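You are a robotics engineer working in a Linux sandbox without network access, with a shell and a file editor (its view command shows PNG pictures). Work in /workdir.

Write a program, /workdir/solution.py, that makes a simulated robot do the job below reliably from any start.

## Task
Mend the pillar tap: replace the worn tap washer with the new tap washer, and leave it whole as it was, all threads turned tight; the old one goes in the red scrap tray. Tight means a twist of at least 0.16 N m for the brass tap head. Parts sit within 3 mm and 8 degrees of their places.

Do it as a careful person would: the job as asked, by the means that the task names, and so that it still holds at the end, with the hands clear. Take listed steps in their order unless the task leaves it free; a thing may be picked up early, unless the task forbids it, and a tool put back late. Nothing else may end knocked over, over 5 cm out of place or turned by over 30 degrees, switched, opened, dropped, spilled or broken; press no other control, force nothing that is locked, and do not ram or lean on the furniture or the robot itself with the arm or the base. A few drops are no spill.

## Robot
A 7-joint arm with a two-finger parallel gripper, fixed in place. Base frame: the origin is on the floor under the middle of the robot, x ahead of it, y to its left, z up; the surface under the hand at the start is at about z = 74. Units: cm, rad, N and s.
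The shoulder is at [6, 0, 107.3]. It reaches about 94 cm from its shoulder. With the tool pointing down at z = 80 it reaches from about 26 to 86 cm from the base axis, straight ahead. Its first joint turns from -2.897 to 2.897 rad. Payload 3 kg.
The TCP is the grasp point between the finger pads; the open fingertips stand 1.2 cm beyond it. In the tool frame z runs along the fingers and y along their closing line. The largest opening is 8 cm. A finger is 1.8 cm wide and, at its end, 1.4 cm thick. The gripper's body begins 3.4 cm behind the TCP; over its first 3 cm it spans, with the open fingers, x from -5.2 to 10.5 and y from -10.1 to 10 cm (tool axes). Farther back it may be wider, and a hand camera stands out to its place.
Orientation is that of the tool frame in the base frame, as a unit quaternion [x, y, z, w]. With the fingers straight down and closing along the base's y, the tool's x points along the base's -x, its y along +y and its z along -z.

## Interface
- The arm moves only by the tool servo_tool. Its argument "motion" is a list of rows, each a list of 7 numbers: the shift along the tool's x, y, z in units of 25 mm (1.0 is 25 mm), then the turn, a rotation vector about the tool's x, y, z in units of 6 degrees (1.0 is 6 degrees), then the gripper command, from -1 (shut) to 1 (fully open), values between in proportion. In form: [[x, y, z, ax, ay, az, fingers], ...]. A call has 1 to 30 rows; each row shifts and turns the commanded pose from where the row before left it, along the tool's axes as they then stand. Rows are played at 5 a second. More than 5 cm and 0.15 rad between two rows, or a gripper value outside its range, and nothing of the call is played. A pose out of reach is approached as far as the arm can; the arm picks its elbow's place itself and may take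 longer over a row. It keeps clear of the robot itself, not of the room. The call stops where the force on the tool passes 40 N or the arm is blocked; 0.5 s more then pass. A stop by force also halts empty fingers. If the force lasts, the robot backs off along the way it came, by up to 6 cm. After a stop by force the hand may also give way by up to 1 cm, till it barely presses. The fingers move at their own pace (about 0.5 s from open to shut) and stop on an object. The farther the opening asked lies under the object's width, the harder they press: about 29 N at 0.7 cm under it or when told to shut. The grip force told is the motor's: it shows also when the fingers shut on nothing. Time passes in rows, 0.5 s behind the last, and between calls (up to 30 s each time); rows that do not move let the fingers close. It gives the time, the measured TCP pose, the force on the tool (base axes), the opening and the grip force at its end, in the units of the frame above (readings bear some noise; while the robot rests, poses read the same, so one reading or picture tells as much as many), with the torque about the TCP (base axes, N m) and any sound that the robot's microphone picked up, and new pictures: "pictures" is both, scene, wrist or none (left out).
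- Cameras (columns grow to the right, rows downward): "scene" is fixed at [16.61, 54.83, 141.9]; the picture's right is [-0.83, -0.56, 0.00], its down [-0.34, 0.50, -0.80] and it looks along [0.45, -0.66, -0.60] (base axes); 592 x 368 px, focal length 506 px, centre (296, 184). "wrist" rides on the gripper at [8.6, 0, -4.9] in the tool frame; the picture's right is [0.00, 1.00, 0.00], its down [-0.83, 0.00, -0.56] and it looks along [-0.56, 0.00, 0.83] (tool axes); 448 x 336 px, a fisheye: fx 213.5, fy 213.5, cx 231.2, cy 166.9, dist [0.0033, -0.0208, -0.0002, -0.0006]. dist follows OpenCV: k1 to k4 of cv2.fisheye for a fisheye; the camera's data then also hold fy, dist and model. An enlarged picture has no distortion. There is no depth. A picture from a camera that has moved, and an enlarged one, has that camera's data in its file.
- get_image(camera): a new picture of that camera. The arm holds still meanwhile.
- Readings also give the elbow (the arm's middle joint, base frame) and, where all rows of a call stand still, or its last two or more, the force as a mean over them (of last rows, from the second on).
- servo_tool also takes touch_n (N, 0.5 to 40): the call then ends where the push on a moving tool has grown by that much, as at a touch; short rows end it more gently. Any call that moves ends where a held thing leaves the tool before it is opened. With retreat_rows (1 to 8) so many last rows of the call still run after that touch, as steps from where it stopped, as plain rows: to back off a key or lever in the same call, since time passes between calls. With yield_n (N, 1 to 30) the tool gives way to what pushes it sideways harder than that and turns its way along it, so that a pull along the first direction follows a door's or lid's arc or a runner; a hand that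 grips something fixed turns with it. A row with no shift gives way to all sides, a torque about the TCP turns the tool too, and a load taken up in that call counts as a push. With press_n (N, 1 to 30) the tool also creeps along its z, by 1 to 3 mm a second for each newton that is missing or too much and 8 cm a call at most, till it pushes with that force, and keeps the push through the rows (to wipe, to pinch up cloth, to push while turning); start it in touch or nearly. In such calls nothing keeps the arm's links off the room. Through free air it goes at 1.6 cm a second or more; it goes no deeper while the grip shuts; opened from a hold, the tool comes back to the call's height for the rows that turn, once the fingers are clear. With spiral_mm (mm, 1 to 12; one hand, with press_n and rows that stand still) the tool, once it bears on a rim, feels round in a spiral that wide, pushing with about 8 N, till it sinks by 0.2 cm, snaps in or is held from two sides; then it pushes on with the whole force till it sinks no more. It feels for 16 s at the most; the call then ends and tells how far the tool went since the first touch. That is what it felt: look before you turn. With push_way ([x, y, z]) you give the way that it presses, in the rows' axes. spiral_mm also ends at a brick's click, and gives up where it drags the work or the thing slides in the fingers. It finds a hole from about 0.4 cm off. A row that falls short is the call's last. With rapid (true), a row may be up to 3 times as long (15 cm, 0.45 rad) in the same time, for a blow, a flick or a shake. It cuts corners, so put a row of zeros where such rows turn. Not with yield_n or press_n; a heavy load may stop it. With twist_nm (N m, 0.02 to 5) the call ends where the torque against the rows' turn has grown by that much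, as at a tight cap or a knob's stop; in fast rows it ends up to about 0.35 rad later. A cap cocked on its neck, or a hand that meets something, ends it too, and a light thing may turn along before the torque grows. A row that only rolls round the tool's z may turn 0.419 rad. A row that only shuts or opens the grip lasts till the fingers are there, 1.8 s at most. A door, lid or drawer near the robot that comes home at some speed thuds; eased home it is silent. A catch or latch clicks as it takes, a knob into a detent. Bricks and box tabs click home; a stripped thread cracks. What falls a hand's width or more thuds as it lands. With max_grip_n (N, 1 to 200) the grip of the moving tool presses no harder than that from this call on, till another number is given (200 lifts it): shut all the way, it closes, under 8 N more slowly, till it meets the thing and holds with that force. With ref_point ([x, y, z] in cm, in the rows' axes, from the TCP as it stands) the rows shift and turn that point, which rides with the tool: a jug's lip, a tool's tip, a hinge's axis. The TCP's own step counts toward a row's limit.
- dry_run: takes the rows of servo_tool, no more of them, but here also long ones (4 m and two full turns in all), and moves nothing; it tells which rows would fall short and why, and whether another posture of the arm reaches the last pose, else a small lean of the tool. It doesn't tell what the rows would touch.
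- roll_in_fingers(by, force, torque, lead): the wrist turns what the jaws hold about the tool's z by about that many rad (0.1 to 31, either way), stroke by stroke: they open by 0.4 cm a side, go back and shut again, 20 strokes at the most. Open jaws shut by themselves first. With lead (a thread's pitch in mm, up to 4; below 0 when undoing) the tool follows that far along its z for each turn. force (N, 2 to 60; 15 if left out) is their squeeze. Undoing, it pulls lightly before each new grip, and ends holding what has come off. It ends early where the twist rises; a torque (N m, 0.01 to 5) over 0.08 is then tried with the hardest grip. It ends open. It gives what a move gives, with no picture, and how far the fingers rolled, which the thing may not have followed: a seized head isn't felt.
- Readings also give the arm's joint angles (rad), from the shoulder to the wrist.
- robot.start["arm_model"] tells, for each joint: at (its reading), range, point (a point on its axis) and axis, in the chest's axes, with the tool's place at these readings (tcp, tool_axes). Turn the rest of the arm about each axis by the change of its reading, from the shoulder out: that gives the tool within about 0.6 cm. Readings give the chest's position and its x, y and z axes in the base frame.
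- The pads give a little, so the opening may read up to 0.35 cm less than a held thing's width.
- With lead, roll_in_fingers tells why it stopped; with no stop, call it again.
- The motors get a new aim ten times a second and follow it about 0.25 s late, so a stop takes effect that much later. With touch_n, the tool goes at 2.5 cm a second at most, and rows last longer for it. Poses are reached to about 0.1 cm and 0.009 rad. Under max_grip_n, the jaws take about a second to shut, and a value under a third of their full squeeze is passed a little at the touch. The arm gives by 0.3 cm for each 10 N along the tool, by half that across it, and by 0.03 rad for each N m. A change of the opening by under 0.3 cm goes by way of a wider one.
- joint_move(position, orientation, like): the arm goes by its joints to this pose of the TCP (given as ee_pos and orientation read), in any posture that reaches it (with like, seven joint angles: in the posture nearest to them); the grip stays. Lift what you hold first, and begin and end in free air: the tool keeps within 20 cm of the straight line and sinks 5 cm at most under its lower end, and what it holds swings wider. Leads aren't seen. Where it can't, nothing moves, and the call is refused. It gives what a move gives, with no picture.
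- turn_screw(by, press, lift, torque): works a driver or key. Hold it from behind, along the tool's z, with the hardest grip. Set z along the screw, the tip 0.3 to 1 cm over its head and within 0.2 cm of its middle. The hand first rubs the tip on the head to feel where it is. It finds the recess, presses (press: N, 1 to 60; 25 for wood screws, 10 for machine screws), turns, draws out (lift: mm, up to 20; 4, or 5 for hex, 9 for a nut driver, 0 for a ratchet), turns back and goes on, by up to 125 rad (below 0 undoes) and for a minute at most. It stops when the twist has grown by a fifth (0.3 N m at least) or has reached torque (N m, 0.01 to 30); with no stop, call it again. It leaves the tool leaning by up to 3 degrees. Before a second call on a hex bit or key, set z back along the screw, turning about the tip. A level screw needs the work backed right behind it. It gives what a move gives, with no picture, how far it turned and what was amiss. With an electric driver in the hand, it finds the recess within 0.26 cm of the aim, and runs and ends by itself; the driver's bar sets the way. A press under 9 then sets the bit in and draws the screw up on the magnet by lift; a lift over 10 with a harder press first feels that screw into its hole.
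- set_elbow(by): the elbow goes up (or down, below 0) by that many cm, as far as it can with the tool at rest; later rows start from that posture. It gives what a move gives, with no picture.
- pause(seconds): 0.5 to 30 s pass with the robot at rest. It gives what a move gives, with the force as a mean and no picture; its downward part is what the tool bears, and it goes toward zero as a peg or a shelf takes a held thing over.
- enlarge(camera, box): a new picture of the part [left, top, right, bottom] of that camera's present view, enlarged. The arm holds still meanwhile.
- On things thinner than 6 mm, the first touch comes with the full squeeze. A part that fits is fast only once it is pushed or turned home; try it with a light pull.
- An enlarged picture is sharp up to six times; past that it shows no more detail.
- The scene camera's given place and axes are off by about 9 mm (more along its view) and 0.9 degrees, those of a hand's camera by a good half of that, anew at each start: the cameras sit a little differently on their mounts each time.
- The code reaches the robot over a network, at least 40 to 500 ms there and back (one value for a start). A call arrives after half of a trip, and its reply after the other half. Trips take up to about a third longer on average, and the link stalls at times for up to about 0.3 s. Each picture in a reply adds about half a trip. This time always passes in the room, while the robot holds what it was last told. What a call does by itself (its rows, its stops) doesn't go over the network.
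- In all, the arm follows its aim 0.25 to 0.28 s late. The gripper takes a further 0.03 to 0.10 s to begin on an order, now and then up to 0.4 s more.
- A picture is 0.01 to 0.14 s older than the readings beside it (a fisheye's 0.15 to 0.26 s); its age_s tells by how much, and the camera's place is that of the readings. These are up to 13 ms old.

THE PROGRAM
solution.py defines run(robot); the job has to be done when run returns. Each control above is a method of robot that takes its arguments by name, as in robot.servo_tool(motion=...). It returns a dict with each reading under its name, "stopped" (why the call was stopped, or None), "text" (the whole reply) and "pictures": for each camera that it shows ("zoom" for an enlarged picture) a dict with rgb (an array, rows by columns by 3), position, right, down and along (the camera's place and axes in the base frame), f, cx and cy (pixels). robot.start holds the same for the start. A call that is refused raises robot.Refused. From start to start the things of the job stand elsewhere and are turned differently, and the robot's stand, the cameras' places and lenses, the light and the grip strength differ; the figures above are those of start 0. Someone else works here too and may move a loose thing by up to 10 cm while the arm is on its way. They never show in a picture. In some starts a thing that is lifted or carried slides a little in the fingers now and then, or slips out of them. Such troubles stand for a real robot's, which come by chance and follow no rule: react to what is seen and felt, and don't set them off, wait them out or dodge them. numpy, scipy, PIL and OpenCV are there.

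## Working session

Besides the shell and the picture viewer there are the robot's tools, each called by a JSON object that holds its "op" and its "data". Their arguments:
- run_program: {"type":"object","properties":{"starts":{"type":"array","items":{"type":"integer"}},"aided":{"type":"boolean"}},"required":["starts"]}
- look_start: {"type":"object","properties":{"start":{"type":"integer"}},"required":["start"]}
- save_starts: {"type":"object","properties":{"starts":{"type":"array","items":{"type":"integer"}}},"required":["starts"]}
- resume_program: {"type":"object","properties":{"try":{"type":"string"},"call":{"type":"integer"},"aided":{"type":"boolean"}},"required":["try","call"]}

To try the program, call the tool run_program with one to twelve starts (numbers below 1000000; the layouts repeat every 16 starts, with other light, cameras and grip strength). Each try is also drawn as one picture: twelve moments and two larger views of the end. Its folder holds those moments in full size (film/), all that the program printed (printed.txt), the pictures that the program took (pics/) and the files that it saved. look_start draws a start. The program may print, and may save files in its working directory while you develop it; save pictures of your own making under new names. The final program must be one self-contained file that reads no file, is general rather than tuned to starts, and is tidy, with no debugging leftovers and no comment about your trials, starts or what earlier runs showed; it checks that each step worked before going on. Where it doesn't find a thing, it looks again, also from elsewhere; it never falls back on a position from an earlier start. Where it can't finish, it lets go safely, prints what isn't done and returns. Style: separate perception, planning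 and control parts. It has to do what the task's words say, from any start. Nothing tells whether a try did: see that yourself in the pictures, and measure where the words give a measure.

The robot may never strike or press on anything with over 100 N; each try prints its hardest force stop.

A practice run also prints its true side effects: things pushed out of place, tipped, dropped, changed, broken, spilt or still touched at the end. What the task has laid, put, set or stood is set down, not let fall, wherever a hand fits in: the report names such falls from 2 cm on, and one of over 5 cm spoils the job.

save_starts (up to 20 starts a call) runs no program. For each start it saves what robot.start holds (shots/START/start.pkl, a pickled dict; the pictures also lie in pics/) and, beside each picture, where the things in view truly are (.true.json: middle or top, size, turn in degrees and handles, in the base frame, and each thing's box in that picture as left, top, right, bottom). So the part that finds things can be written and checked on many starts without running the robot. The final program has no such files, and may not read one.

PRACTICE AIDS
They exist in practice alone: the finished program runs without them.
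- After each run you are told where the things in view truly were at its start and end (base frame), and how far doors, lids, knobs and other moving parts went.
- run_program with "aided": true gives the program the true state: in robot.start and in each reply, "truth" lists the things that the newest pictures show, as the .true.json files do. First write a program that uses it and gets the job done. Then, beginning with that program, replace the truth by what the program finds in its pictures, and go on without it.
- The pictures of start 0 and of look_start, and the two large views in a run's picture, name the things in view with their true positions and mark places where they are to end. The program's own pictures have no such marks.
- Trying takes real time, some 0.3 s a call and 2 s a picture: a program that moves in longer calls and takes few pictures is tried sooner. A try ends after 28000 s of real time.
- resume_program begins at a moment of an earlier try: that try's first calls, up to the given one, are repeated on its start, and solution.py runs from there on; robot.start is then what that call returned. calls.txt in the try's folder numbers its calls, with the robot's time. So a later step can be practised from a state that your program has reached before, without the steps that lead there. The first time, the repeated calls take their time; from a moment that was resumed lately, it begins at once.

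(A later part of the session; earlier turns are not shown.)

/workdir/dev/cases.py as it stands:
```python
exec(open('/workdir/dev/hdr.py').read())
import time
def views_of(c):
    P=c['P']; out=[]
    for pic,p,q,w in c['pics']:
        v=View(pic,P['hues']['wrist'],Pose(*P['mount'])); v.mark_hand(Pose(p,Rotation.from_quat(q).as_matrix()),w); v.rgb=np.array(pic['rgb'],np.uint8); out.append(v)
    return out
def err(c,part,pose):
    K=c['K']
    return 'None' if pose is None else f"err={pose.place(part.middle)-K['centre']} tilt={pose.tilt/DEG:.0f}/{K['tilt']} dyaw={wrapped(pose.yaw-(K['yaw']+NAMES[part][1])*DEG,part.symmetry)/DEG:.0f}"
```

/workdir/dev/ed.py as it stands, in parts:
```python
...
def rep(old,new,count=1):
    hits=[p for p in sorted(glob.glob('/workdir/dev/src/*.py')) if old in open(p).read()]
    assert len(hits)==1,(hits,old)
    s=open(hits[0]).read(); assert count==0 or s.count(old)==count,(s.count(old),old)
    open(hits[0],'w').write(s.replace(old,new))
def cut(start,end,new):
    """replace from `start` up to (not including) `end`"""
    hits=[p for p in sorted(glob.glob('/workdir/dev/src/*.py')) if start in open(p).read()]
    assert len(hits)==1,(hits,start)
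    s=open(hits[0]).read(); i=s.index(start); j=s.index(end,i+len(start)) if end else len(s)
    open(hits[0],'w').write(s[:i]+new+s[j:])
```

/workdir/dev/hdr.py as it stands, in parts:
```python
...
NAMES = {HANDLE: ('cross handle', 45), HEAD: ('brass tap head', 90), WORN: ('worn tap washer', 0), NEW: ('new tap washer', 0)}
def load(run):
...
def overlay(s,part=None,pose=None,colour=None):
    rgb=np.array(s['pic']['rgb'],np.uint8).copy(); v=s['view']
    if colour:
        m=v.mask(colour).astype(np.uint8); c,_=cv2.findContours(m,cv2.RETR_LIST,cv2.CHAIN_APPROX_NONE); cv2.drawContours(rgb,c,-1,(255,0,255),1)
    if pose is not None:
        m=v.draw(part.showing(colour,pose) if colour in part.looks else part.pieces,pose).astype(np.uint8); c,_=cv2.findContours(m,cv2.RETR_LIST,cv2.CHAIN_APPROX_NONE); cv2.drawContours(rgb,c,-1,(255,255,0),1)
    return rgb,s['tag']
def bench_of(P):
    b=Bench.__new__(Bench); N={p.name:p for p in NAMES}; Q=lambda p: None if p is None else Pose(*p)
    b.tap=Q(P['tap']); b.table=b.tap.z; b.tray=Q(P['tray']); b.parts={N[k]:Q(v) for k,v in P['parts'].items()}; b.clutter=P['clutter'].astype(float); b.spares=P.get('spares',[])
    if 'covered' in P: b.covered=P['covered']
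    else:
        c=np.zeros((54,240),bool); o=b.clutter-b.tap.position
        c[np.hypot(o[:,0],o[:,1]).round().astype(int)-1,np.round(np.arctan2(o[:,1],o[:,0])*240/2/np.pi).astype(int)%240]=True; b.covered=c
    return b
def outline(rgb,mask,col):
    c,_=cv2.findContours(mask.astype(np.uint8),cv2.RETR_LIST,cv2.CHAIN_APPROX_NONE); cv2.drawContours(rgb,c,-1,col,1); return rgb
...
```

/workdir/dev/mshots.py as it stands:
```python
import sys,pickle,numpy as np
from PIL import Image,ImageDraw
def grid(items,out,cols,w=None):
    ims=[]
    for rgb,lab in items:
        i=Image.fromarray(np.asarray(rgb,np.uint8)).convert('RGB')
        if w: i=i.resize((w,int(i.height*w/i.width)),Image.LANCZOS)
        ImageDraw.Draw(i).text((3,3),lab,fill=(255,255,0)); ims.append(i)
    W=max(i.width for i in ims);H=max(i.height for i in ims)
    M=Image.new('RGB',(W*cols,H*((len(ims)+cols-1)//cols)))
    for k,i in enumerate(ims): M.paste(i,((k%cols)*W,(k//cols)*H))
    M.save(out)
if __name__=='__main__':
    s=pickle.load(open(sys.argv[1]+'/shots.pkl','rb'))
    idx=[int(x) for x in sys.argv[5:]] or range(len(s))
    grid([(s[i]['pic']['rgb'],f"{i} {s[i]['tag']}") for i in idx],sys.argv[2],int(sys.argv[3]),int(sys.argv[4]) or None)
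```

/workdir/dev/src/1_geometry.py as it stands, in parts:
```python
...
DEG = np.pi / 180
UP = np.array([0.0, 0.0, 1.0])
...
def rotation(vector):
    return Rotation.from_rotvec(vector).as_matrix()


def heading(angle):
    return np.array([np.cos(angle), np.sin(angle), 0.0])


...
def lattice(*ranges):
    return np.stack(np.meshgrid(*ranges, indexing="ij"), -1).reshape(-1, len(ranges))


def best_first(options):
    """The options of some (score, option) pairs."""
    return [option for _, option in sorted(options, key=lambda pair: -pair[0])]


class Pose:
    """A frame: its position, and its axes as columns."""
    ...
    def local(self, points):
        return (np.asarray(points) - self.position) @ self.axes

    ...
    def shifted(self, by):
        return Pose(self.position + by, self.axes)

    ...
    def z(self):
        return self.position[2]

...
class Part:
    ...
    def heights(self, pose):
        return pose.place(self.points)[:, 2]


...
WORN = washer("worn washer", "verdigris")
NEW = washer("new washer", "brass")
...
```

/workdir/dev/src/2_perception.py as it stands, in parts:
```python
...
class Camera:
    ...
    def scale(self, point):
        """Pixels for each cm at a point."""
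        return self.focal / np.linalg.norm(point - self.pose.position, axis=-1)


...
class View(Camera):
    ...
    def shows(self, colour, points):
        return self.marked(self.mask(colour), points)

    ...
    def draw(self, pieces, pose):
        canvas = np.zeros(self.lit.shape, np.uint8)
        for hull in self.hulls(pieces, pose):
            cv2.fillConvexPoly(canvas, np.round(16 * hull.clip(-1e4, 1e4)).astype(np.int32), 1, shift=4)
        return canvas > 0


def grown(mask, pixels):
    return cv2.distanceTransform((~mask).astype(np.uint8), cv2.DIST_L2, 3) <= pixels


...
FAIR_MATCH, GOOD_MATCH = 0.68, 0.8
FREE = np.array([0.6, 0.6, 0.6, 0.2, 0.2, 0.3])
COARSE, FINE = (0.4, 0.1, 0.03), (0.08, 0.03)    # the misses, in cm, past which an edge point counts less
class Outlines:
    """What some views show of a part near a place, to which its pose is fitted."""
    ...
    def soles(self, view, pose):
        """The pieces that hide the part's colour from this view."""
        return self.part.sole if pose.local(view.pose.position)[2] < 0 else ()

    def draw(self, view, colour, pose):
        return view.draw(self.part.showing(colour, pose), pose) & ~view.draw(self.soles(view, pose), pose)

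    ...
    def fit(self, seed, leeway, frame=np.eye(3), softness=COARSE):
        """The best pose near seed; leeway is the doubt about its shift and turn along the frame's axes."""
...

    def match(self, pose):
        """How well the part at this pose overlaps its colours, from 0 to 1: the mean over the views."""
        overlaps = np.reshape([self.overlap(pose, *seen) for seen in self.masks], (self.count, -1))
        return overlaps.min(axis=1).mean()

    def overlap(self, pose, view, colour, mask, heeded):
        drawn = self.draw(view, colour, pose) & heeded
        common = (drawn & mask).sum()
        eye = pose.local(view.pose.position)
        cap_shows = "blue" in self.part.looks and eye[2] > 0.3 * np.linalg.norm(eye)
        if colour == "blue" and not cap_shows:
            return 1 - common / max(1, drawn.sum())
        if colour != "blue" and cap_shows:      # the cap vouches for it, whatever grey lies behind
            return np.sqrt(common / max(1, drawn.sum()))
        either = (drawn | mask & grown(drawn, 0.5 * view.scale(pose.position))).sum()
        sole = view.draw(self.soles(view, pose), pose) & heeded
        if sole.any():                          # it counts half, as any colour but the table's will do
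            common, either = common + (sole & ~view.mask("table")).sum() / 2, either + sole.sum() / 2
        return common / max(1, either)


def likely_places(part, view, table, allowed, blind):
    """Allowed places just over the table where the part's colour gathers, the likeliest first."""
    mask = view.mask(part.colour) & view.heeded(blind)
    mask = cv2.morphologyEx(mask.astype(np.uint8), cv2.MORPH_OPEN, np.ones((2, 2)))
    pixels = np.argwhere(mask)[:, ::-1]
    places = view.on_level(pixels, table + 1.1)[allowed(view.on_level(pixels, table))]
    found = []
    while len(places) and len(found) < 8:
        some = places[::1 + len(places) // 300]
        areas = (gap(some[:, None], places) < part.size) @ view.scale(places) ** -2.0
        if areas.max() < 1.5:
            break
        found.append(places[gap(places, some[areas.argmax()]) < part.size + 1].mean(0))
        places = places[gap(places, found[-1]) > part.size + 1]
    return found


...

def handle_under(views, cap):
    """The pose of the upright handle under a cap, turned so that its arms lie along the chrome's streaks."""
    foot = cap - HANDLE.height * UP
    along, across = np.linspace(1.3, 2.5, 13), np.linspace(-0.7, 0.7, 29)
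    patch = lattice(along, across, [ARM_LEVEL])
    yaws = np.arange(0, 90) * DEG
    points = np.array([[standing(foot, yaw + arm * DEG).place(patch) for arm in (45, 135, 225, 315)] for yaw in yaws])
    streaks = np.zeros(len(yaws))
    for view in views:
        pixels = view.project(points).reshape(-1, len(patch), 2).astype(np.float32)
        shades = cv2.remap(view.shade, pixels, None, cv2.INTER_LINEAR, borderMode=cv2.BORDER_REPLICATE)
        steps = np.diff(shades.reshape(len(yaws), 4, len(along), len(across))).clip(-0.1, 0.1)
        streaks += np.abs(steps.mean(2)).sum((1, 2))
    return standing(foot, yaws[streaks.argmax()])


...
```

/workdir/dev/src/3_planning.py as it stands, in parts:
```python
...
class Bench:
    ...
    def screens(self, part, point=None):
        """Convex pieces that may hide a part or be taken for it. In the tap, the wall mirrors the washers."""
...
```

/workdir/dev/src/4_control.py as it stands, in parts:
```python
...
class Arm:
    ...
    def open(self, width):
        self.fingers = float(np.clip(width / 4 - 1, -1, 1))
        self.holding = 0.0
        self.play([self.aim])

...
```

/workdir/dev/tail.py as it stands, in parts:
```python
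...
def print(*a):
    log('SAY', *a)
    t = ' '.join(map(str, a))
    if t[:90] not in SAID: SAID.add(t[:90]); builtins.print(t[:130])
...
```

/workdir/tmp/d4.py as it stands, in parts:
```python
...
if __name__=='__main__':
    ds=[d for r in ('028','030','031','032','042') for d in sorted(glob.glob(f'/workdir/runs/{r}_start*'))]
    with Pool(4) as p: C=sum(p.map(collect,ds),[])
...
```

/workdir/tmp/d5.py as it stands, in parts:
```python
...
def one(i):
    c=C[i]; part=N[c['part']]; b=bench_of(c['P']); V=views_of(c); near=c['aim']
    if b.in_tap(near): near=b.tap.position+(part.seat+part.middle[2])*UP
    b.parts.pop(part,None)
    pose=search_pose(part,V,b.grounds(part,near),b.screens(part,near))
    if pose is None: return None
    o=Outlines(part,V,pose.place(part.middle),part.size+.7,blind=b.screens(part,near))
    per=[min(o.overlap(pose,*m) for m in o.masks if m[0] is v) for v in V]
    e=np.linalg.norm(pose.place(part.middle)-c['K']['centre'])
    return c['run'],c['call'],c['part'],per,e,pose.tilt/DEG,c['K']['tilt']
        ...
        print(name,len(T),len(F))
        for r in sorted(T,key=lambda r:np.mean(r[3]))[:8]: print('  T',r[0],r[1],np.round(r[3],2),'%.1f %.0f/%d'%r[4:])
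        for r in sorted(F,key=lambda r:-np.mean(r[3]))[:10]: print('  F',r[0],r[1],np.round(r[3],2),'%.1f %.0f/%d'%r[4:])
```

View /workdir/tmp/o.png

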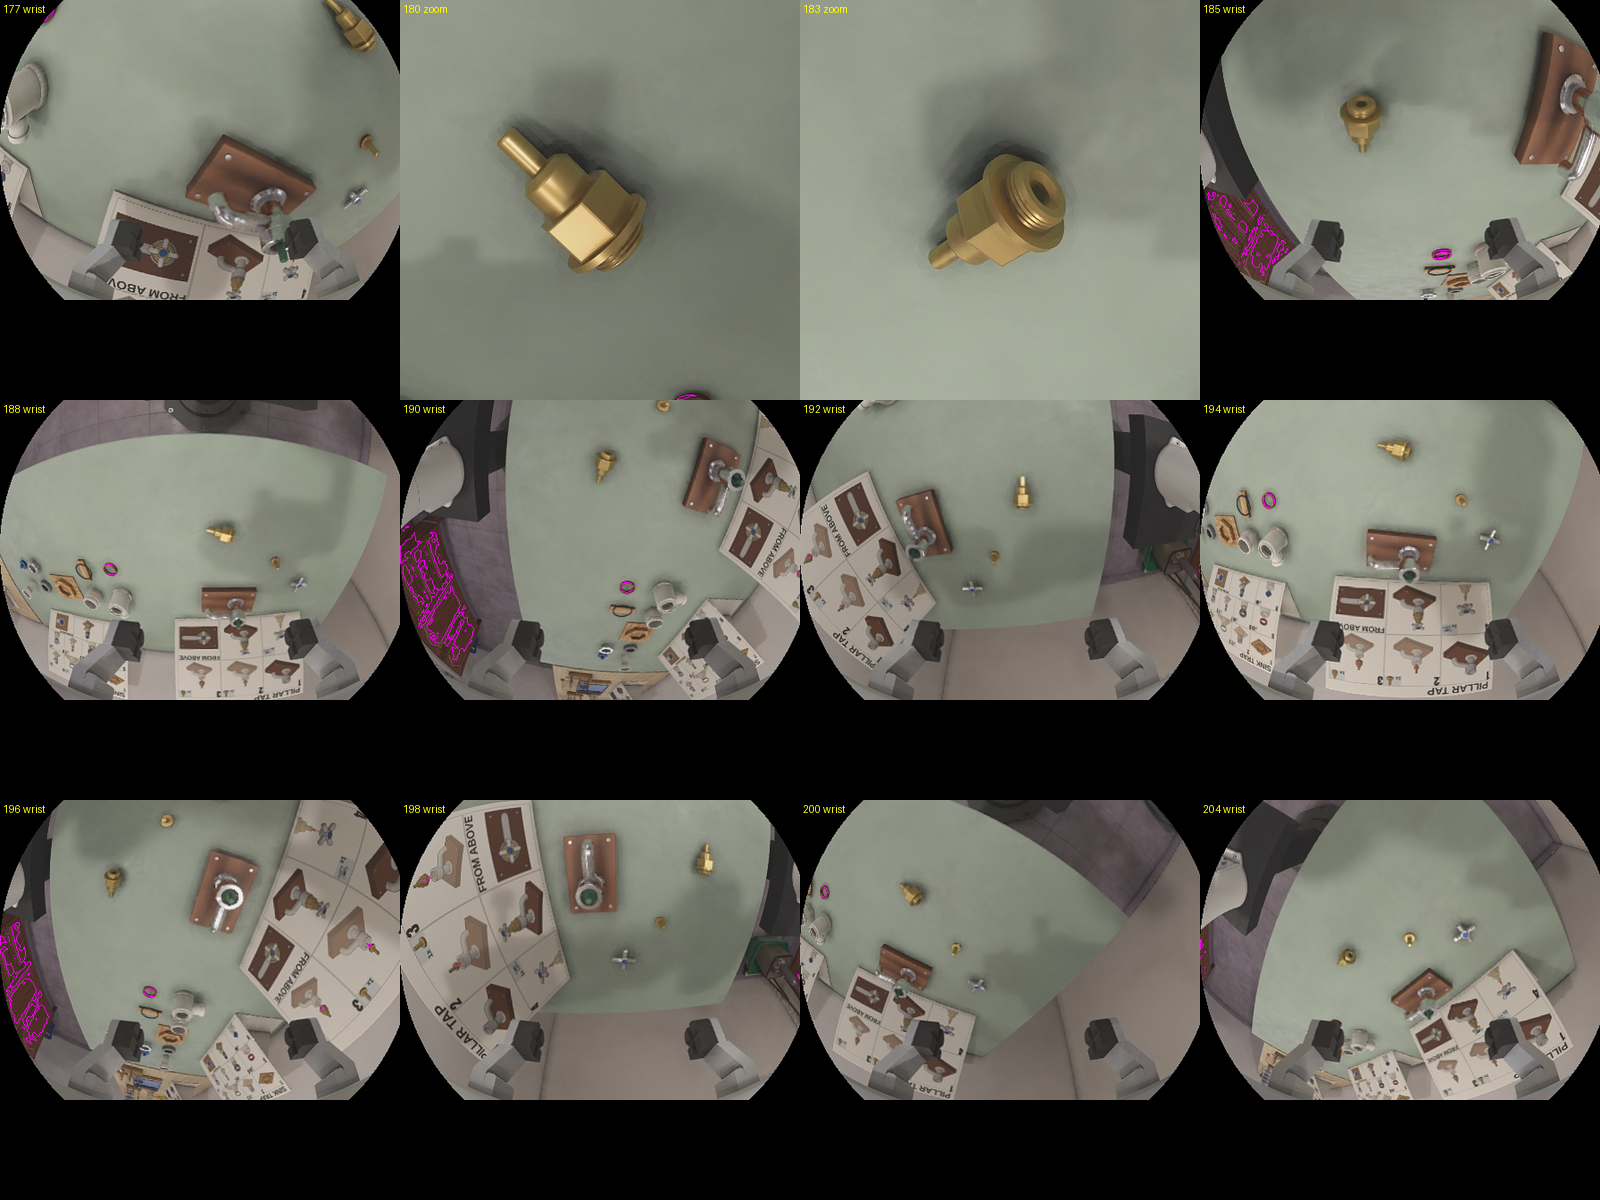

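View /workdir/runs/043_start7/film.png

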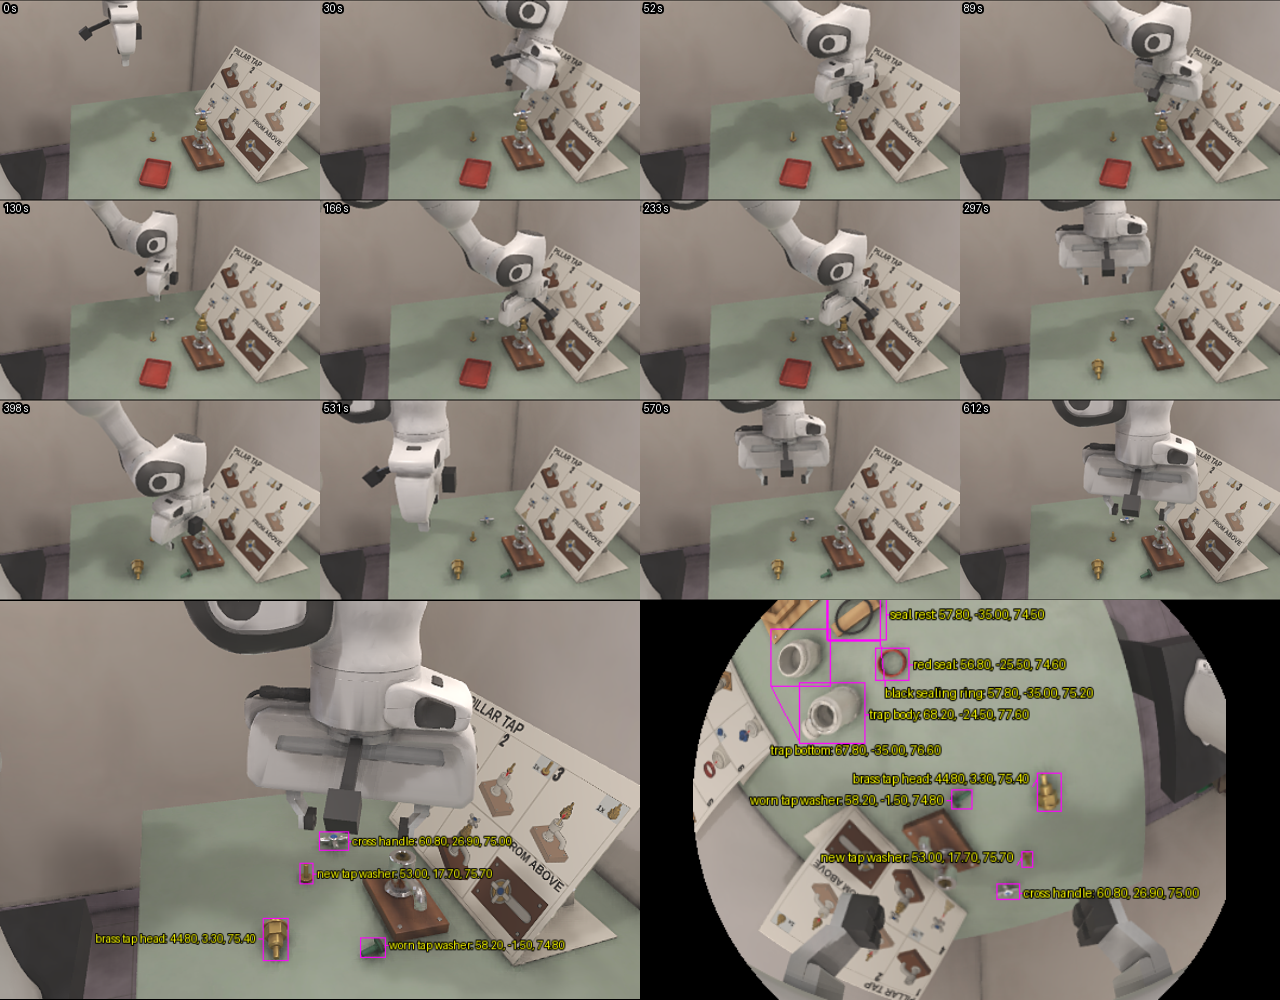

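```bash
cd /workdir && sed -n 135,152p runs/043_start7/log.txt | cut -c1-190; for s in 4 5 6 9 12; do echo == $s; grep -n "SAY\|DROP\|^EST" runs/043_start$s/log.txt | tail -14 | cut -c1-170; done
```

```text
  159 n=8  p=[66.77  9.04 85.64] a=[-60.   0.   0.] F=[0.1, 0.3, 0.2] Tz=-0.02 w=4.36 g=0.0 q=[ 0.33  0.5  -0.19  1.97  0.14  0.68  1.1 ] e=131.32 
  160 n=1  p=[66.76  9.05 85.66] a=[-59.6   0.    0. ] F=[0.5, 0.8, -0.2] Tz=0.02 w=4.36 g=0.1 q=[ 0.33  0.5  -0.19  1.97  0.14  0.68  1.09] e=131.32 
  161 n=1  p=[66.76  9.05 85.66] a=[-59.1   0.    0. ] F=[0.1, 0.3, -0.6] Tz=0.02 w=4.36 g=0.1 q=[ 0.33  0.5  -0.18  1.97  0.14  0.68  1.09] e=131.11 
  162 n=1  p=[66.74  8.93 85.53] a=[-59.1   0.1  -0.1] F=[-0.1, 0.0, 0.1] Tz=-0.01 w=4.36 g=0.1 q=[ 0.33  0.5  -0.18  1.97  0.14  0.68  1.08] e=131.11 
  163 n=1  p=[66.74  8.94 85.54] a=[-59.1   0.    0. ] F=[-0.3, -0.6, -0.5] Tz=-0.03 w=4.36 g=0.1 q=[ 0.33  0.5  -0.18  1.97  0.14  0.68  1.08] e=131.11 
  164 n=3 {'max_grip_n': 60} p=[66.85  8.93 85.58] a=[-59.1   0.    0. ] F=[0.1, -0.5, -0.6] Tz=0.01 w=2.99 g=30.9 q=[ 0.33  0.5  -0.18  1.97  0.14  0.68  1.08] e=131.1 
  165 n=16  p=[66.78  9.08 85.67] a=[121.1  -0.1   0.1] F=[-2.3, 2.9, 0.0] Tz=-0.02 w=2.99 g=30.9 q=[-0.23  0.53  0.39  1.97 -0.3   0.7  -1.77] e=130.85 
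  166 n=5 {'touch_n': 4.5} p=[66.77  8.95 86.26] a=[120.8   0.    0. ] F=[-1.1, 0.2, -2.4] Tz=-0.02 w=2.99 g=31.4 q=[-0.23  0.52  0.39  1.97 -0.29  0.71 -1.77] e=130.95 
  167 n=7  p=[66.67  9.02 88.33] a=[120.8   0.    0. ] F=[0.1, 0.2, -1.8] Tz=0.02 w=2.99 g=31.0 q=[-0.24  0.48  0.41  1.97 -0.27  0.74 -1.78] e=131.8 
  168 n=2  p=[66.67  8.96 89.76] a=[120.8  -0.    0.2] F=[-0.5, 0.6, -2.4] Tz=-0.01 w=2.99 g=31.3 q=[-0.25  0.45  0.41  1.97 -0.26  0.77 -1.79] e=132.23 
  169 dry every row is in reach
  170 n=1  p=[66.68  8.98 89.76] a=[120.8  -0.    0.2] F=[0.7, 0.2, -2.0] Tz=-0.02 w=2.99 g=31.0 q=[-0.25  0.45  0.41  1.97 -0.26  0.77 -1.79] e=132.23 
  171 n=4  p=[65.01  3.13 89.62] a=[92.  -4.4  3.3] F=[0.1, 1.9, -1.6] Tz=0.03 w=2.99 g=31.4 q=[-0.3   0.41  0.36  2.02 -0.09  0.8  -1.51] e=133.09 
  172 n=3  p=[63.75 -1.02 89.73] a=[70.2  0.   0.2] F=[-0.3, -0.3, -0.7] Tz=0.0 w=3.49 g=0.1 q=[-0.27  0.34  0.25  2.11 -0.13  0.71 -1.16] e=134.34 
DROP tap head off share 0.3 call 173
SAY While trying to take the head out: let go
STEP take the head out POINT call=173 t=258.7
  174 n=6  p=[62.03 -2.01 89.86] a=[29.1 -0.2  0.2] F=[0.0, 0.1, -0.6] Tz=0.0 w=3.49 g=0.0 q=[-0.18  0.29  0.14  2.18 -0.06  0.68 -0.5 ] e=135.16 
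== 4
406:SAY While trying to put the new washer in: let go
414:ESTs new washer at call 487 None  match=0.52 4.3s
432:ESTs new washer at call 522 None  match=0.00 0.7s
435:ESTs new washer at call 528 None  match=0.09 0.5s
436:SAY While trying to put the new washer in: the new washer isn't in sight
443:ESTs new washer at call 538 None  match=0.53 4.3s
460:ESTs new washer at call 571 None  match=0.00 0.7s
463:ESTs new washer at call 577 None  match=0.08 0.7s
464:SAY While trying to put the new washer in: the new washer isn't in sight
471:ESTs new washer at call 587 None  match=0.52 3.7s
492:ESTs new washer at call 628 None  match=0.00 0.6s
495:ESTs new washer at call 634 None  match=0.09 0.6s
496:SAY While trying to put the new washer in: the new washer isn't in sight
499:SAY Not done: put the new washer in; screw the head in tight; push the handle on; see that the worn washer is still in the tray
== 5
265:SAY While trying to put the worn washer in the scrap tray: the worn washer isn't in sight
272:ESTs worn washer at call 344 None  match=0.49 3.8s
278:ESTs worn washer at call 354 None  match=0.00 0.7s
297:ESTs worn washer at call 391 None  match=0.00 0.7s
303:ESTs worn washer at call 401 None  match=0.00 0.7s
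306:ESTs worn washer at call 407 None  match=0.00 0.6s
307:SAY While trying to put the worn washer in the scrap tray: the worn washer isn't in sight
314:ESTs worn washer at call 417 None  match=0.46 3.6s
323:ESTs worn washer at call 433 None  match=0.00 0.7s
339:ESTs worn washer at call 464 None  match=0.00 0.7s
345:ESTs worn washer at call 474 None  match=0.00 0.7s
348:ESTs worn washer at call 480 None  match=0.00 0.7s
349:SAY While trying to put the worn washer in the scrap tray: the worn washer isn't in sight
352:SAY Not done: put the worn washer in the scrap tray; put the new washer in; screw the head in tight; push the handle on; see that the worn washer is still in the tray
== 6
201:ESTs worn washer at call 253 None  match=0.34 1.2s
205:ESTs worn washer at call 260 None  match=0.35 0.7s
206:SAY While trying to put the worn washer in the scrap tray: the worn washer isn't in sight
211:ESTs worn washer at call 268 None  match=0.03 2.0s
215:ESTs worn washer at call 275 None  match=0.45 3.1s
235:ESTs worn washer at call 314 None  match=0.34 1.2s
239:ESTs worn washer at call 321 None  match=0.35 0.7s
240:SAY While trying to put the worn washer in the scrap tray: the worn washer isn't in sight
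245:ESTs worn washer at call 329 None  match=0.13 2.1s
249:ESTs worn washer at call 336 None  match=0.57 3.5s
267:ESTs worn washer at call 371 None  match=0.33 1.1s
271:ESTs worn washer at call 378 None  match=0.35 0.7s
272:SAY While trying to put the worn washer in the scrap tray: the worn washer isn't in sight
275:SAY Not done: put the worn washer in the scrap tray; put the new washer in; screw the head in tight; push the handle on; see that the worn washer is still in the tray
== 9
183:SAY While trying to put the worn washer in the scrap tray: let go
191:ESTs worn washer at call 219 None  match=0.49 3.7s
212:ESTs worn washer at call 260 None  match=0.24 1.1s
216:ESTs worn washer at call 267 None  match=0.33 0.7s
217:SAY While trying to put the worn washer in the scrap tray: the worn washer isn't in sight
223:ESTs worn washer at call 276 None  match=0.49 3.9s
244:ESTs worn washer at call 317 None  match=0.26 1.0s
248:ESTs worn washer at call 324 None  match=0.33 0.7s
249:SAY While trying to put the worn washer in the scrap tray: the worn washer isn't in sight
255:ESTs worn washer at call 333 None  match=0.51 3.7s
276:ESTs worn washer at call 374 None  match=0.26 1.1s
280:ESTs worn washer at call 381 None  match=0.34 0.6s
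281:SAY While trying to put the worn washer in the scrap tray: the worn washer isn't in sight
284:SAY Not done: put the worn washer in the scrap tray; put the new washer in; screw the head in tight; push the handle on; see that the worn washer is still in the tray
== 12
180:SAY While trying to take the head out: the part slid in the fingers
197:ESTt tap head at call 225 [39.31 46.87 74.04] err=[ 0.01 -0.04  0.04] tilt=0.2/0 dyaw=-0.4 match=0.98 0.4s
202:ESTt worn washer at call 232 [51.55 56.97 81.29] err=[ 0.05 -0.03  0.09] tilt=0.0/0 dyaw=-1.1 match=0.95 0.2s
222:DROP worn washer off share 0.06 call 252
223:SAY While trying to put the worn washer in the scrap tray: let go
231:ESTs worn washer at call 263 None  match=0.62 4.6s
249:ESTs worn washer at call 297 None  match=0.33 0.8s
250:SAY While trying to put the worn washer in the scrap tray: the worn washer isn't in sight
258:ESTs worn washer at call 309 None  match=0.59 4.1s
277:SAY While trying to put the worn washer in the scrap tray: the worn washer isn't in sight
289:ESTs worn washer at call 365 None  match=0.59 4.3s
322:ESTs worn washer at call 429 None  match=0.33 0.5s
323:SAY While trying to put the worn washer in the scrap tray: the worn washer isn't in sight
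326:SAY Not done: put the worn washer in the scrap tray; put the new washer in; screw the head in tight; push the handle on; see that the worn washer is still in the tray
```

```bash
cd /workdir && cat > tmp/g2.py <<'E'
exec(open('dev/hdr.py').read())
C=[];ims=[]
for run,call,part in (('043_start4',487,NEW),('043_start5',344,WORN),('043_start6',275,WORN),('043_start9',219,WORN),('043_start12',263,WORN)):
    S,P=load(run); by={s['call']:i for i,s in enumerate(S)}; i=by[call]; a,z=S[i-1],S[i]
    K=z['K'][NAMES[part][0]]; b=bench_of(P); print(run,K['centre'],K['tilt'],K['yaw'],b.tap.local(K['centre']))
    C.append(dict(run=run,call=call,part=part.name,K=K,pics=[(s['pic'],s['p'],s['q'],s['w']) for s in (a,z)],P=P))
    for s in (a,z): ims.append(overlay(s,colour=part.colour))
pickle.dump(C,open('tmp/cocked.pkl','wb'))
grid(ims,'tmp/o.png',4,400)
E
python tmp/g2.py
```

```text
043_start4 [47.8, 54.3, 83.1] 47 74.0 [-0.57  0.34  9.08]
043_start5 [66.4, 34.5, 83.2] 33 -130.0 [-0.43 -0.44  9.14]
043_start6 [47.2, 67.8, 83.1] 46 -59.0 [-0.55 -0.45  8.98]
043_start9 [47.7, 54.0, 83.2] 28 -32.0 [-0.46  0.15  9.09]
043_start12 [51.1, 57.7, 83.2] 40 -54.0 [-0.71  0.15  9.15]
```

View /workdir/tmp/o.png

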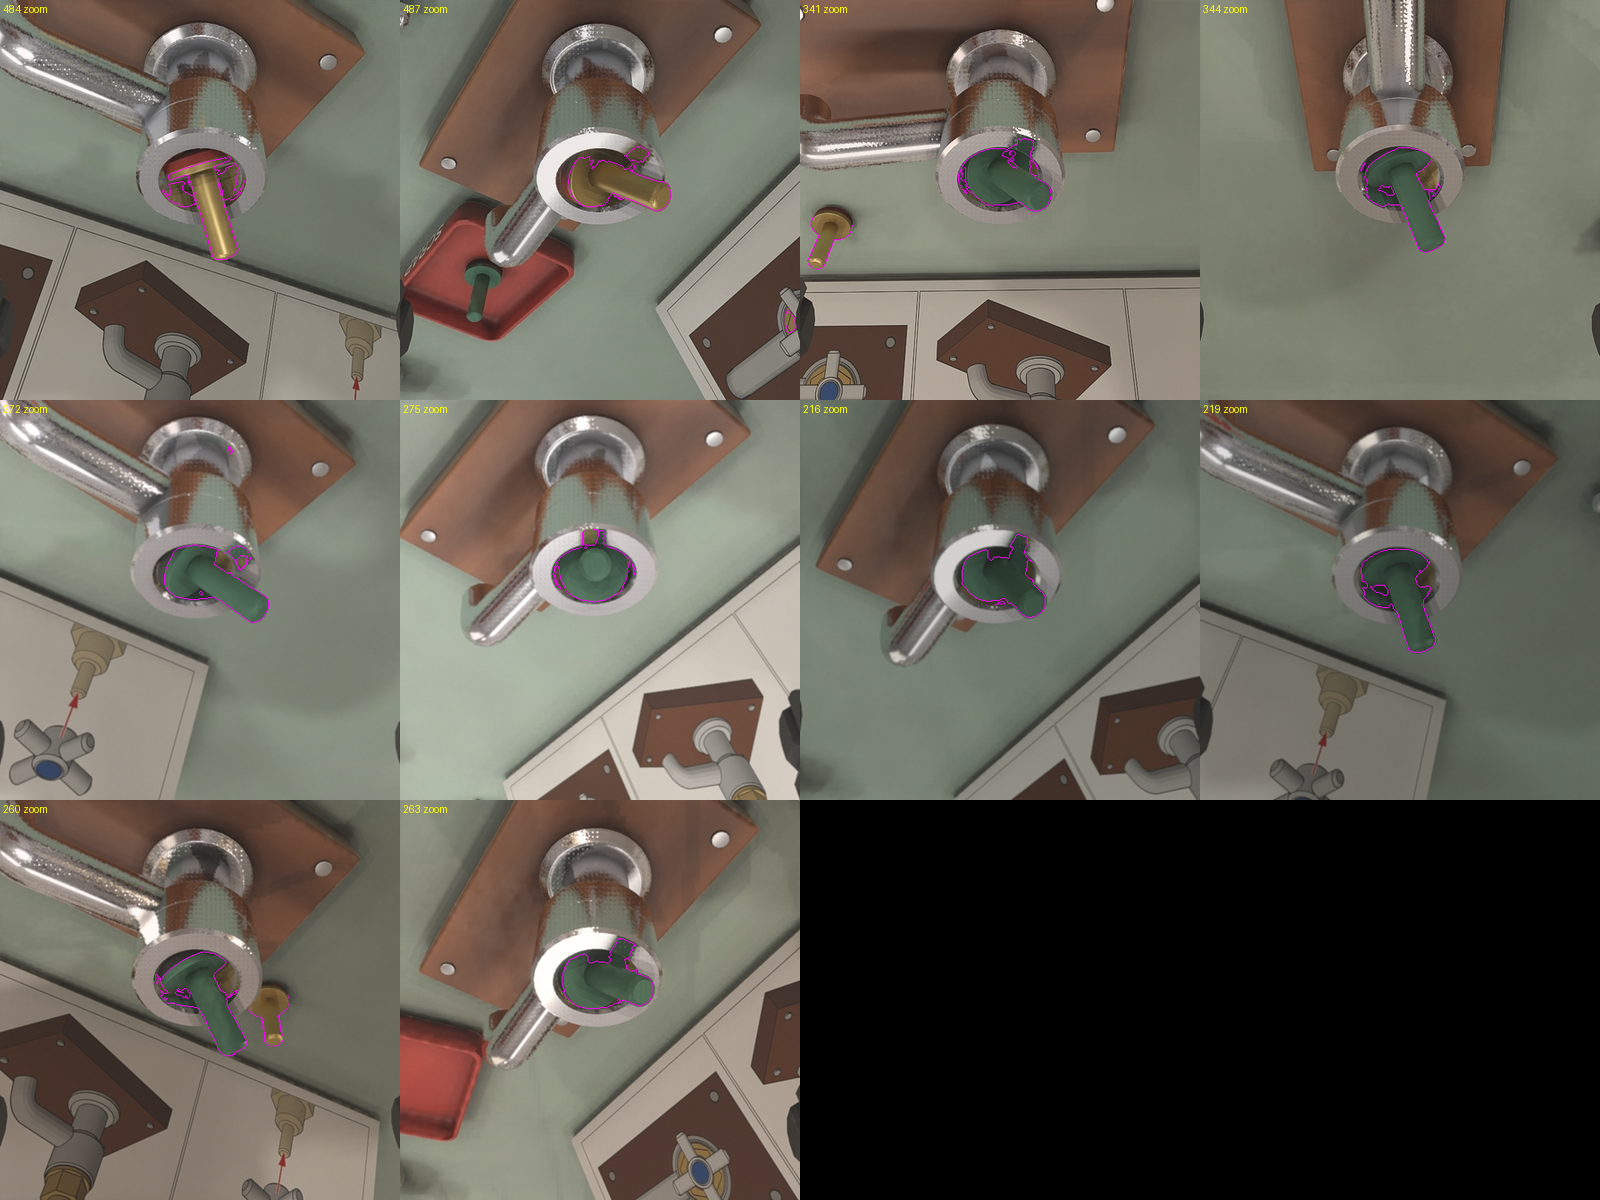

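```bash
cd /workdir && cat dev/ed.py; cat > tmp/g3.py <<'E'
exec(open('dev/cases.py').read())
N={p.name:p for p in NAMES}
def pooled(o,pose):
    c=e=0
    for view,colour,mask,heeded in o.masks:
        drawn=o.draw(view,colour,pose)&heeded; s=view.scale(pose.position)
        c+=(drawn&mask).sum()/s**2; e+=(drawn|mask&grown(drawn,0.5*s)).sum()/s**2
    return c/max(e,.3)
def cocked(part,seat):
    for tilt,yaw in lattice(np.arange(15,56,10),np.arange(0,360,15))*DEG:
        axes=rotation(yaw*UP)@rotation([0,tilt,0])
        pose=Pose(seat-0.3*axes[:,2]-0.35*tilt*heading(yaw),axes)
        yield pose.shifted((seat[2]-0.1-part.heights(pose).min())*UP)
ims=[]
for c in pickle.load(open('tmp/cocked.pkl','rb')):
    part=N[c['part']]; b=bench_of(c['P']); V=views_of(c); seat=b.tap.position+part.seat*UP; near=seat+part.middle
    blind=b.screens(part,near)
    t=time.time()
    o=Outlines(part,V,near+UP,3.5,blind=blind)
    seeds=best_first((pooled(o,p),p) for p in cocked(part,seat))
    print(c['run'],'seed %.2f'%pooled(o,seeds[0]),err(c,part,seeds[0]),'%.1fs'%(time.time()-t))
    for lw in ([.05,.05,.05,.05,.05,.01],[.1,.1,.1,.1,.1,.01],FREE):
        p=o.fit(seeds[0],np.array(lw),softness=FINE); print('    ',lw,'%.2f %.2f'%(pooled(o,p),o.match(p)),err(c,part,p))
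    p=o.fit(seeds[0],np.array([.05,.05,.05,.05,.05,.01]),softness=FINE)
    for v in V:
        rgb=v.rgb.copy(); outline(rgb,v.mask(part.colour)&v.heeded(blind),(255,0,255)); outline(rgb,v.draw(part.pieces,p),(255,255,0)); ims.append((rgb,c['run']))
grid(ims,'tmp/o.png',4,400)
E
python tmp/g3.py
```

```text
import glob
def rep(old,new,count=1):
    hits=[p for p in sorted(glob.glob('/workdir/dev/src/*.py')) if old in open(p).read()]
    assert len(hits)==1,(hits,old)
    s=open(hits[0]).read(); assert count==0 or s.count(old)==count,(s.count(old),old)
    open(hits[0],'w').write(s.replace(old,new))
def cut(start,end,new):
    """replace from `start` up to (not including) `end`"""
    hits=[p for p in sorted(glob.glob('/workdir/dev/src/*.py')) if start in open(p).read()]
    assert len(hits)==1,(hits,start)
    s=open(hits[0]).read(); i=s.index(start); j=s.index(end,i+len(start)) if end else len(s)
    open(hits[0],'w').write(s[:i]+new+s[j:])
043_start4 seed 0.77 err=[-0.04  0.05  0.01] tilt=45/47 dyaw=1 0.7s
     [0.05, 0.05, 0.05, 0.05, 0.05, 0.01] 0.98 0.97 err=[0.02 0.09 0.02] tilt=47/47 dyaw=5
     [0.1, 0.1, 0.1, 0.1, 0.1, 0.01] 0.98 0.97 err=[0.02 0.08 0.03] tilt=47/47 dyaw=6
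     [0.6 0.6 0.6 0.2 0.2 0.3] 0.98 0.97 err=[0.02 0.08 0.02] tilt=47/47 dyaw=-7
043_start5 seed 0.72 err=[ 0.13 -0.12 -0.03] tilt=25/33 dyaw=-5 0.7s
     [0.05, 0.05, 0.05, 0.05, 0.05, 0.01] 0.95 0.96 err=[ 0.11 -0.01  0.02] tilt=34/33 dyaw=-3
     [0.1, 0.1, 0.1, 0.1, 0.1, 0.01] 0.96 0.96 err=[ 0.12 -0.04  0.05] tilt=36/33 dyaw=-2
     [0.6 0.6 0.6 0.2 0.2 0.3] 0.96 0.96 err=[ 0.12 -0.1   0.1 ] tilt=39/33 dyaw=-6
043_start6 seed 0.89 err=[-0.01 -0.09  0.11] tilt=45/46 dyaw=-1 0.7s
     [0.05, 0.05, 0.05, 0.05, 0.05, 0.01] 0.95 0.47 err=[-0.06 -0.12  0.18] tilt=43/46 dyaw=-0
     [0.1, 0.1, 0.1, 0.1, 0.1, 0.01] 0.81 0.41 err=[-0.4  -0.13  0.25] tilt=27/46 dyaw=5
     [0.6 0.6 0.6 0.2 0.2 0.3] 0.60 0.38 err=[-0.39 -0.46  0.74] tilt=32/46 dyaw=-2
043_start9 seed 0.84 err=[-0.   -0.06  0.02] tilt=25/28 dyaw=2 0.7s
     [0.05, 0.05, 0.05, 0.05, 0.05, 0.01] 0.96 0.96 err=[-0.02 -0.03  0.08] tilt=28/28 dyaw=3
     [0.1, 0.1, 0.1, 0.1, 0.1, 0.01] 0.96 0.96 err=[-0.02 -0.07  0.11] tilt=30/28 dyaw=4
     [0.6 0.6 0.6 0.2 0.2 0.3] 0.97 0.97 err=[-0.03 -0.14  0.15] tilt=33/28 dyaw=3
043_start12 seed 0.77 err=[ 0.03  0.01 -0.06] tilt=45/40 dyaw=-6 0.8s
     [0.05, 0.05, 0.05, 0.05, 0.05, 0.01] 0.95 0.96 err=[ 0.06 -0.07  0.03] tilt=42/40 dyaw=7
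     [0.1, 0.1, 0.1, 0.1, 0.1, 0.01] 0.95 0.95 err=[ 0.06 -0.11  0.08] tilt=44/40 dyaw=-7
     [0.6 0.6 0.6 0.2 0.2 0.3] 0.95 0.95 err=[ 0.06 -0.15  0.11] tilt=46/40 dyaw=7
```

View /workdir/tmp/o.png

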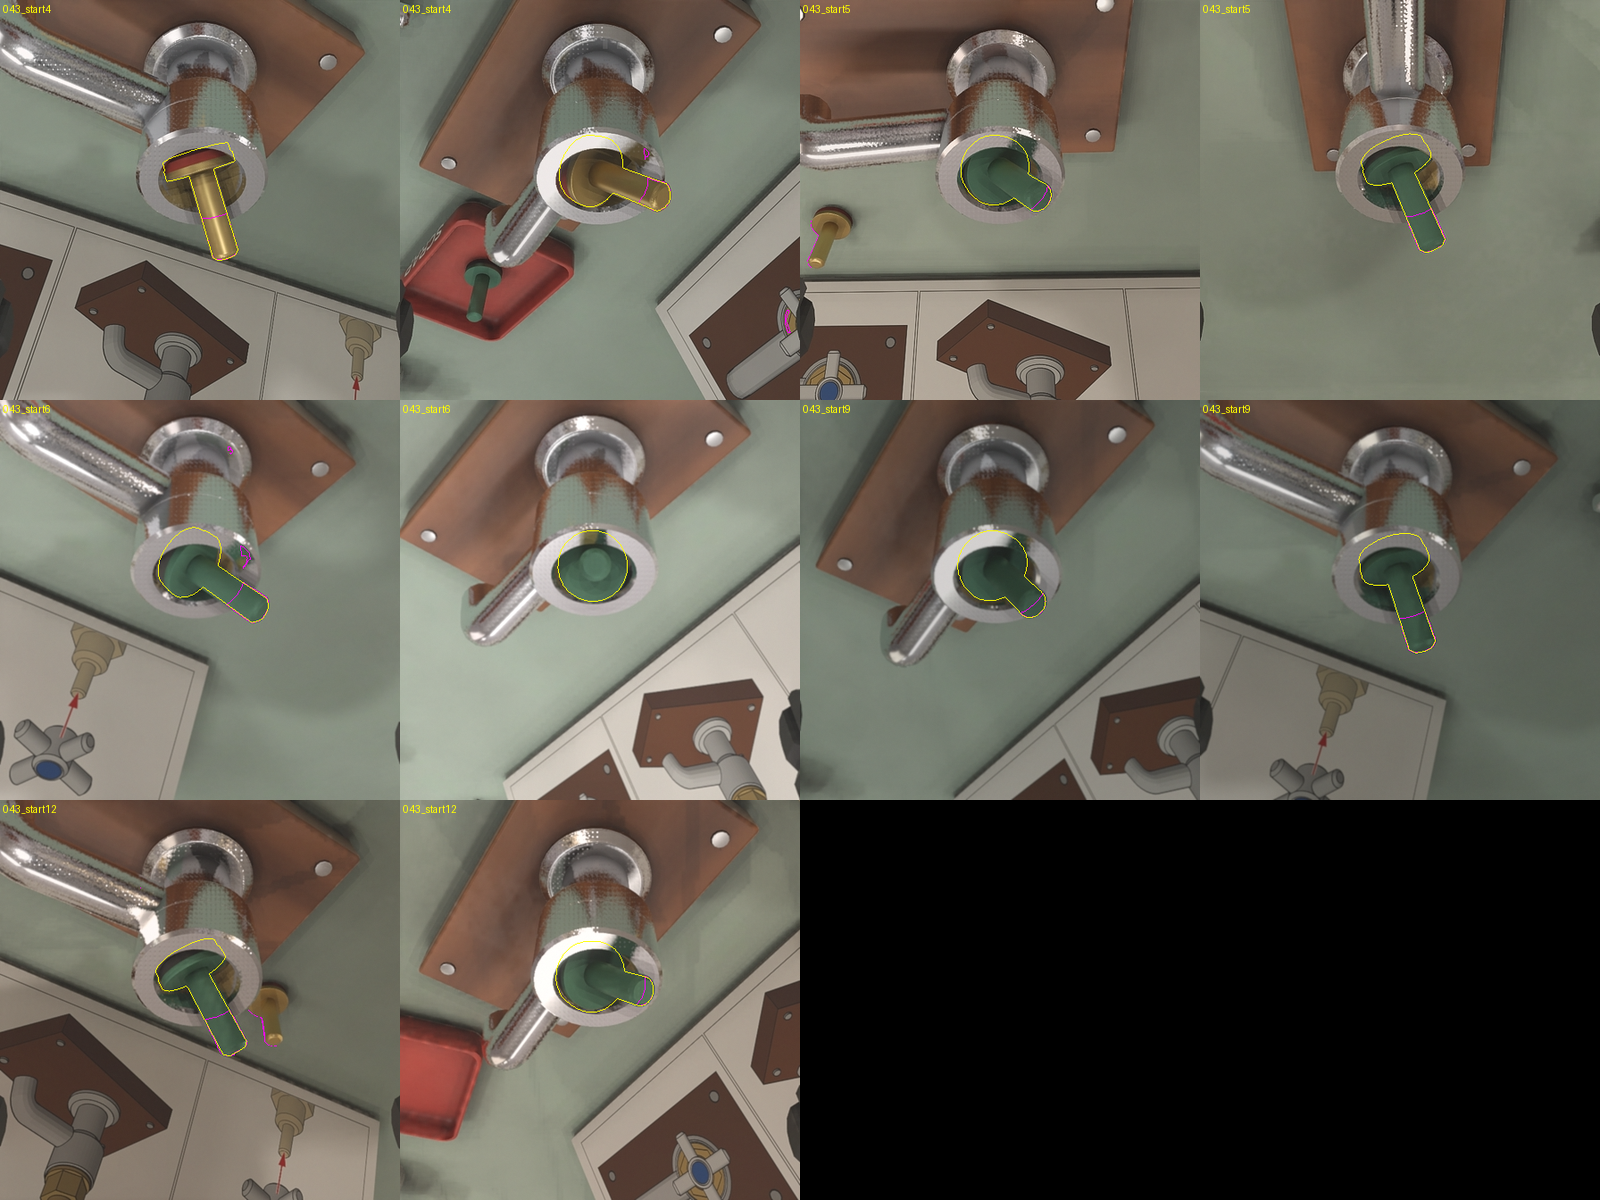

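```bash
cd /workdir && cp -r dev/src dev/src_043 && cat > tmp/e1.py <<'E'
import sys; sys.path.insert(0,'dev')
from ed import *
cut('    def match(self, pose):','def likely_places','''    def match(self, pose):
        """How well the part at this pose overlaps its colours, from 0 to 1. A view counts as much as it shows."""
        overlaps, areas = np.reshape([self.overlap(pose, *seen) for seen in self.masks], (self.count, -1, 2)).T
        return overlaps.min(axis=0) @ areas[0] / max(areas[0].sum(), 0.3)

    def overlap(self, pose, view, colour, mask, heeded):
        """The overlap in one view and colour, and the area in square cm on which it rests."""
        scale = view.scale(pose.position)
        drawn = self.draw(view, colour, pose) & heeded
        common, either = (drawn & mask).sum(), max(1, drawn.sum())
        eye = pose.local(view.pose.position)
        cap_shows = "blue" in self.part.looks and eye[2] > 0.3 * np.linalg.norm(eye)
        if colour == "blue" and not cap_shows:
            return 1 - common / either, either / scale ** 2
        if colour != "blue" and cap_shows:      # the cap vouches for it, whatever grey lies behind
            return np.sqrt(common / either), either / scale ** 2
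        either += (mask & ~drawn & grown(drawn, 0.5 * scale)).sum()
        sole = view.draw(self.soles(view, pose), pose) & heeded
        if sole.any():                          # it counts half, as any colour but the table's will do
            common, either = common + (sole & ~view.mask("table")).sum() / 2, either + sole.sum() / 2
        return common / either, either / scale ** 2


''')
rep('''def handle_under(views, cap):''','''def cocked_washer(part, views, seat, blind):
    """The pose of a washer that has caught askew in the tap's bore, one edge on its seat; or None."""
    outlines = Outlines(part, views, seat + part.middle + UP, part.size + 1.5, blind=blind)
    seeds = []
    for tilt, yaw in lattice(np.arange(15, 56, 10), np.arange(0, 360, 15)) * DEG:
        axes = rotation(yaw * UP) @ rotation([0, tilt, 0])
        pose = Pose(seat - 0.3 * axes[:, 2] - 0.35 * tilt * heading(yaw), axes)
        seeds.append(pose.shifted((seat[2] - 0.1 - part.heights(pose).min()) * UP))
    pose = outlines.fit(max(seeds, key=outlines.match), np.full(6, 0.05), softness=FINE)
    return pose if outlines.match(pose) > GOOD_MATCH else None


def handle_under(views, cap):''')
E
python tmp/e1.py; sed -i "s/'032','042')/'032','042','043')/" tmp/d4.py; time python tmp/d4.py
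sed -i 's/per=\[min(o.overlap(pose,\*m) for m in o.masks if m\[0\] is v) for v in V\]/per=[min(o.overlap(pose,*m)[0] for m in o.masks if m[0] is v) for v in V]+[o.match(pose)]/; s/np.mean(r\[3\])/r[3][2]/g' tmp/d5.py; time timeout 570 python tmp/d5.py
```

```text
650 {'handle': 499, 'tap head': 63, 'worn washer': 24, 'new washer': 64}
327
Still running in the background as job /tmp/bash_jobs.1000/0329a8204274 (pid 11010).
real	2m31.463s
user	4m8.768s
sys	0m34.354s
```

```bash
cd /workdir && for s in 8 12; do echo == $s; grep -n "force on the tool\|passed\|held up\|slid in" runs/043_start$s/log.txt | grep -v "changed by as much" | cut -c1-220; done; grep -n "STEP take the head out" runs/043_start8/log.txt runs/043_start12/log.txt
```

```text
== 8
213:  248 n=16  p=[51.51 50.05 86.01] a=[163.3  -0.   -0.3] F=[0.8, 0.6, 1.1] Tz=0.04 w=2.96 g=28.8 q=[ 0.25  0.79  0.69  1.67 -0.61  0.9  -1.67] e=125.29 stopped in row 16: the force on the tool passed its limit at 40 N
214:SAY While trying to take the head out: the arm was held up (stopped in row 16: the force on the tool passed its limit at 40 N (the readings are from after the stop); the commanded pose is now the measured one)
== 12
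167:  190 n=16  p=[51.46 57.13 85.88] a=[114.2   0.2  -0.4] F=[-0.6, 0.2, -1.0] Tz=0.01 w=2.97 g=33.9 q=[ 0.49  0.9   0.56  1.39 -0.52  0.99 -0.83] e=121.52 stopped in row 13: the force on the tool passed its limit at 40
168:SAY While trying to take the head out: the arm was held up (stopped in row 13: the force on the tool passed its limit at 40 N (the readings are from after the stop); the commanded pose is now the measured one)
180:SAY While trying to take the head out: the part slid in the fingers
runs/043_start8/log.txt:108:STEP take the head out POINT call=138 t=174.8
runs/043_start8/log.txt:184:STEP take the head out POINT call=215 t=298.5
runs/043_start8/log.txt:215:STEP take the head out POINT call=248 t=355.3
runs/043_start8/log.txt:280:STEP take the head out POINT call=314 t=450.4
runs/043_start12/log.txt:100:STEP take the head out POINT call=120 t=169.6
runs/043_start12/log.txt:169:STEP take the head out POINT call=190 t=300.7
runs/043_start12/log.txt:181:STEP take the head out POINT call=203 t=320.0
```

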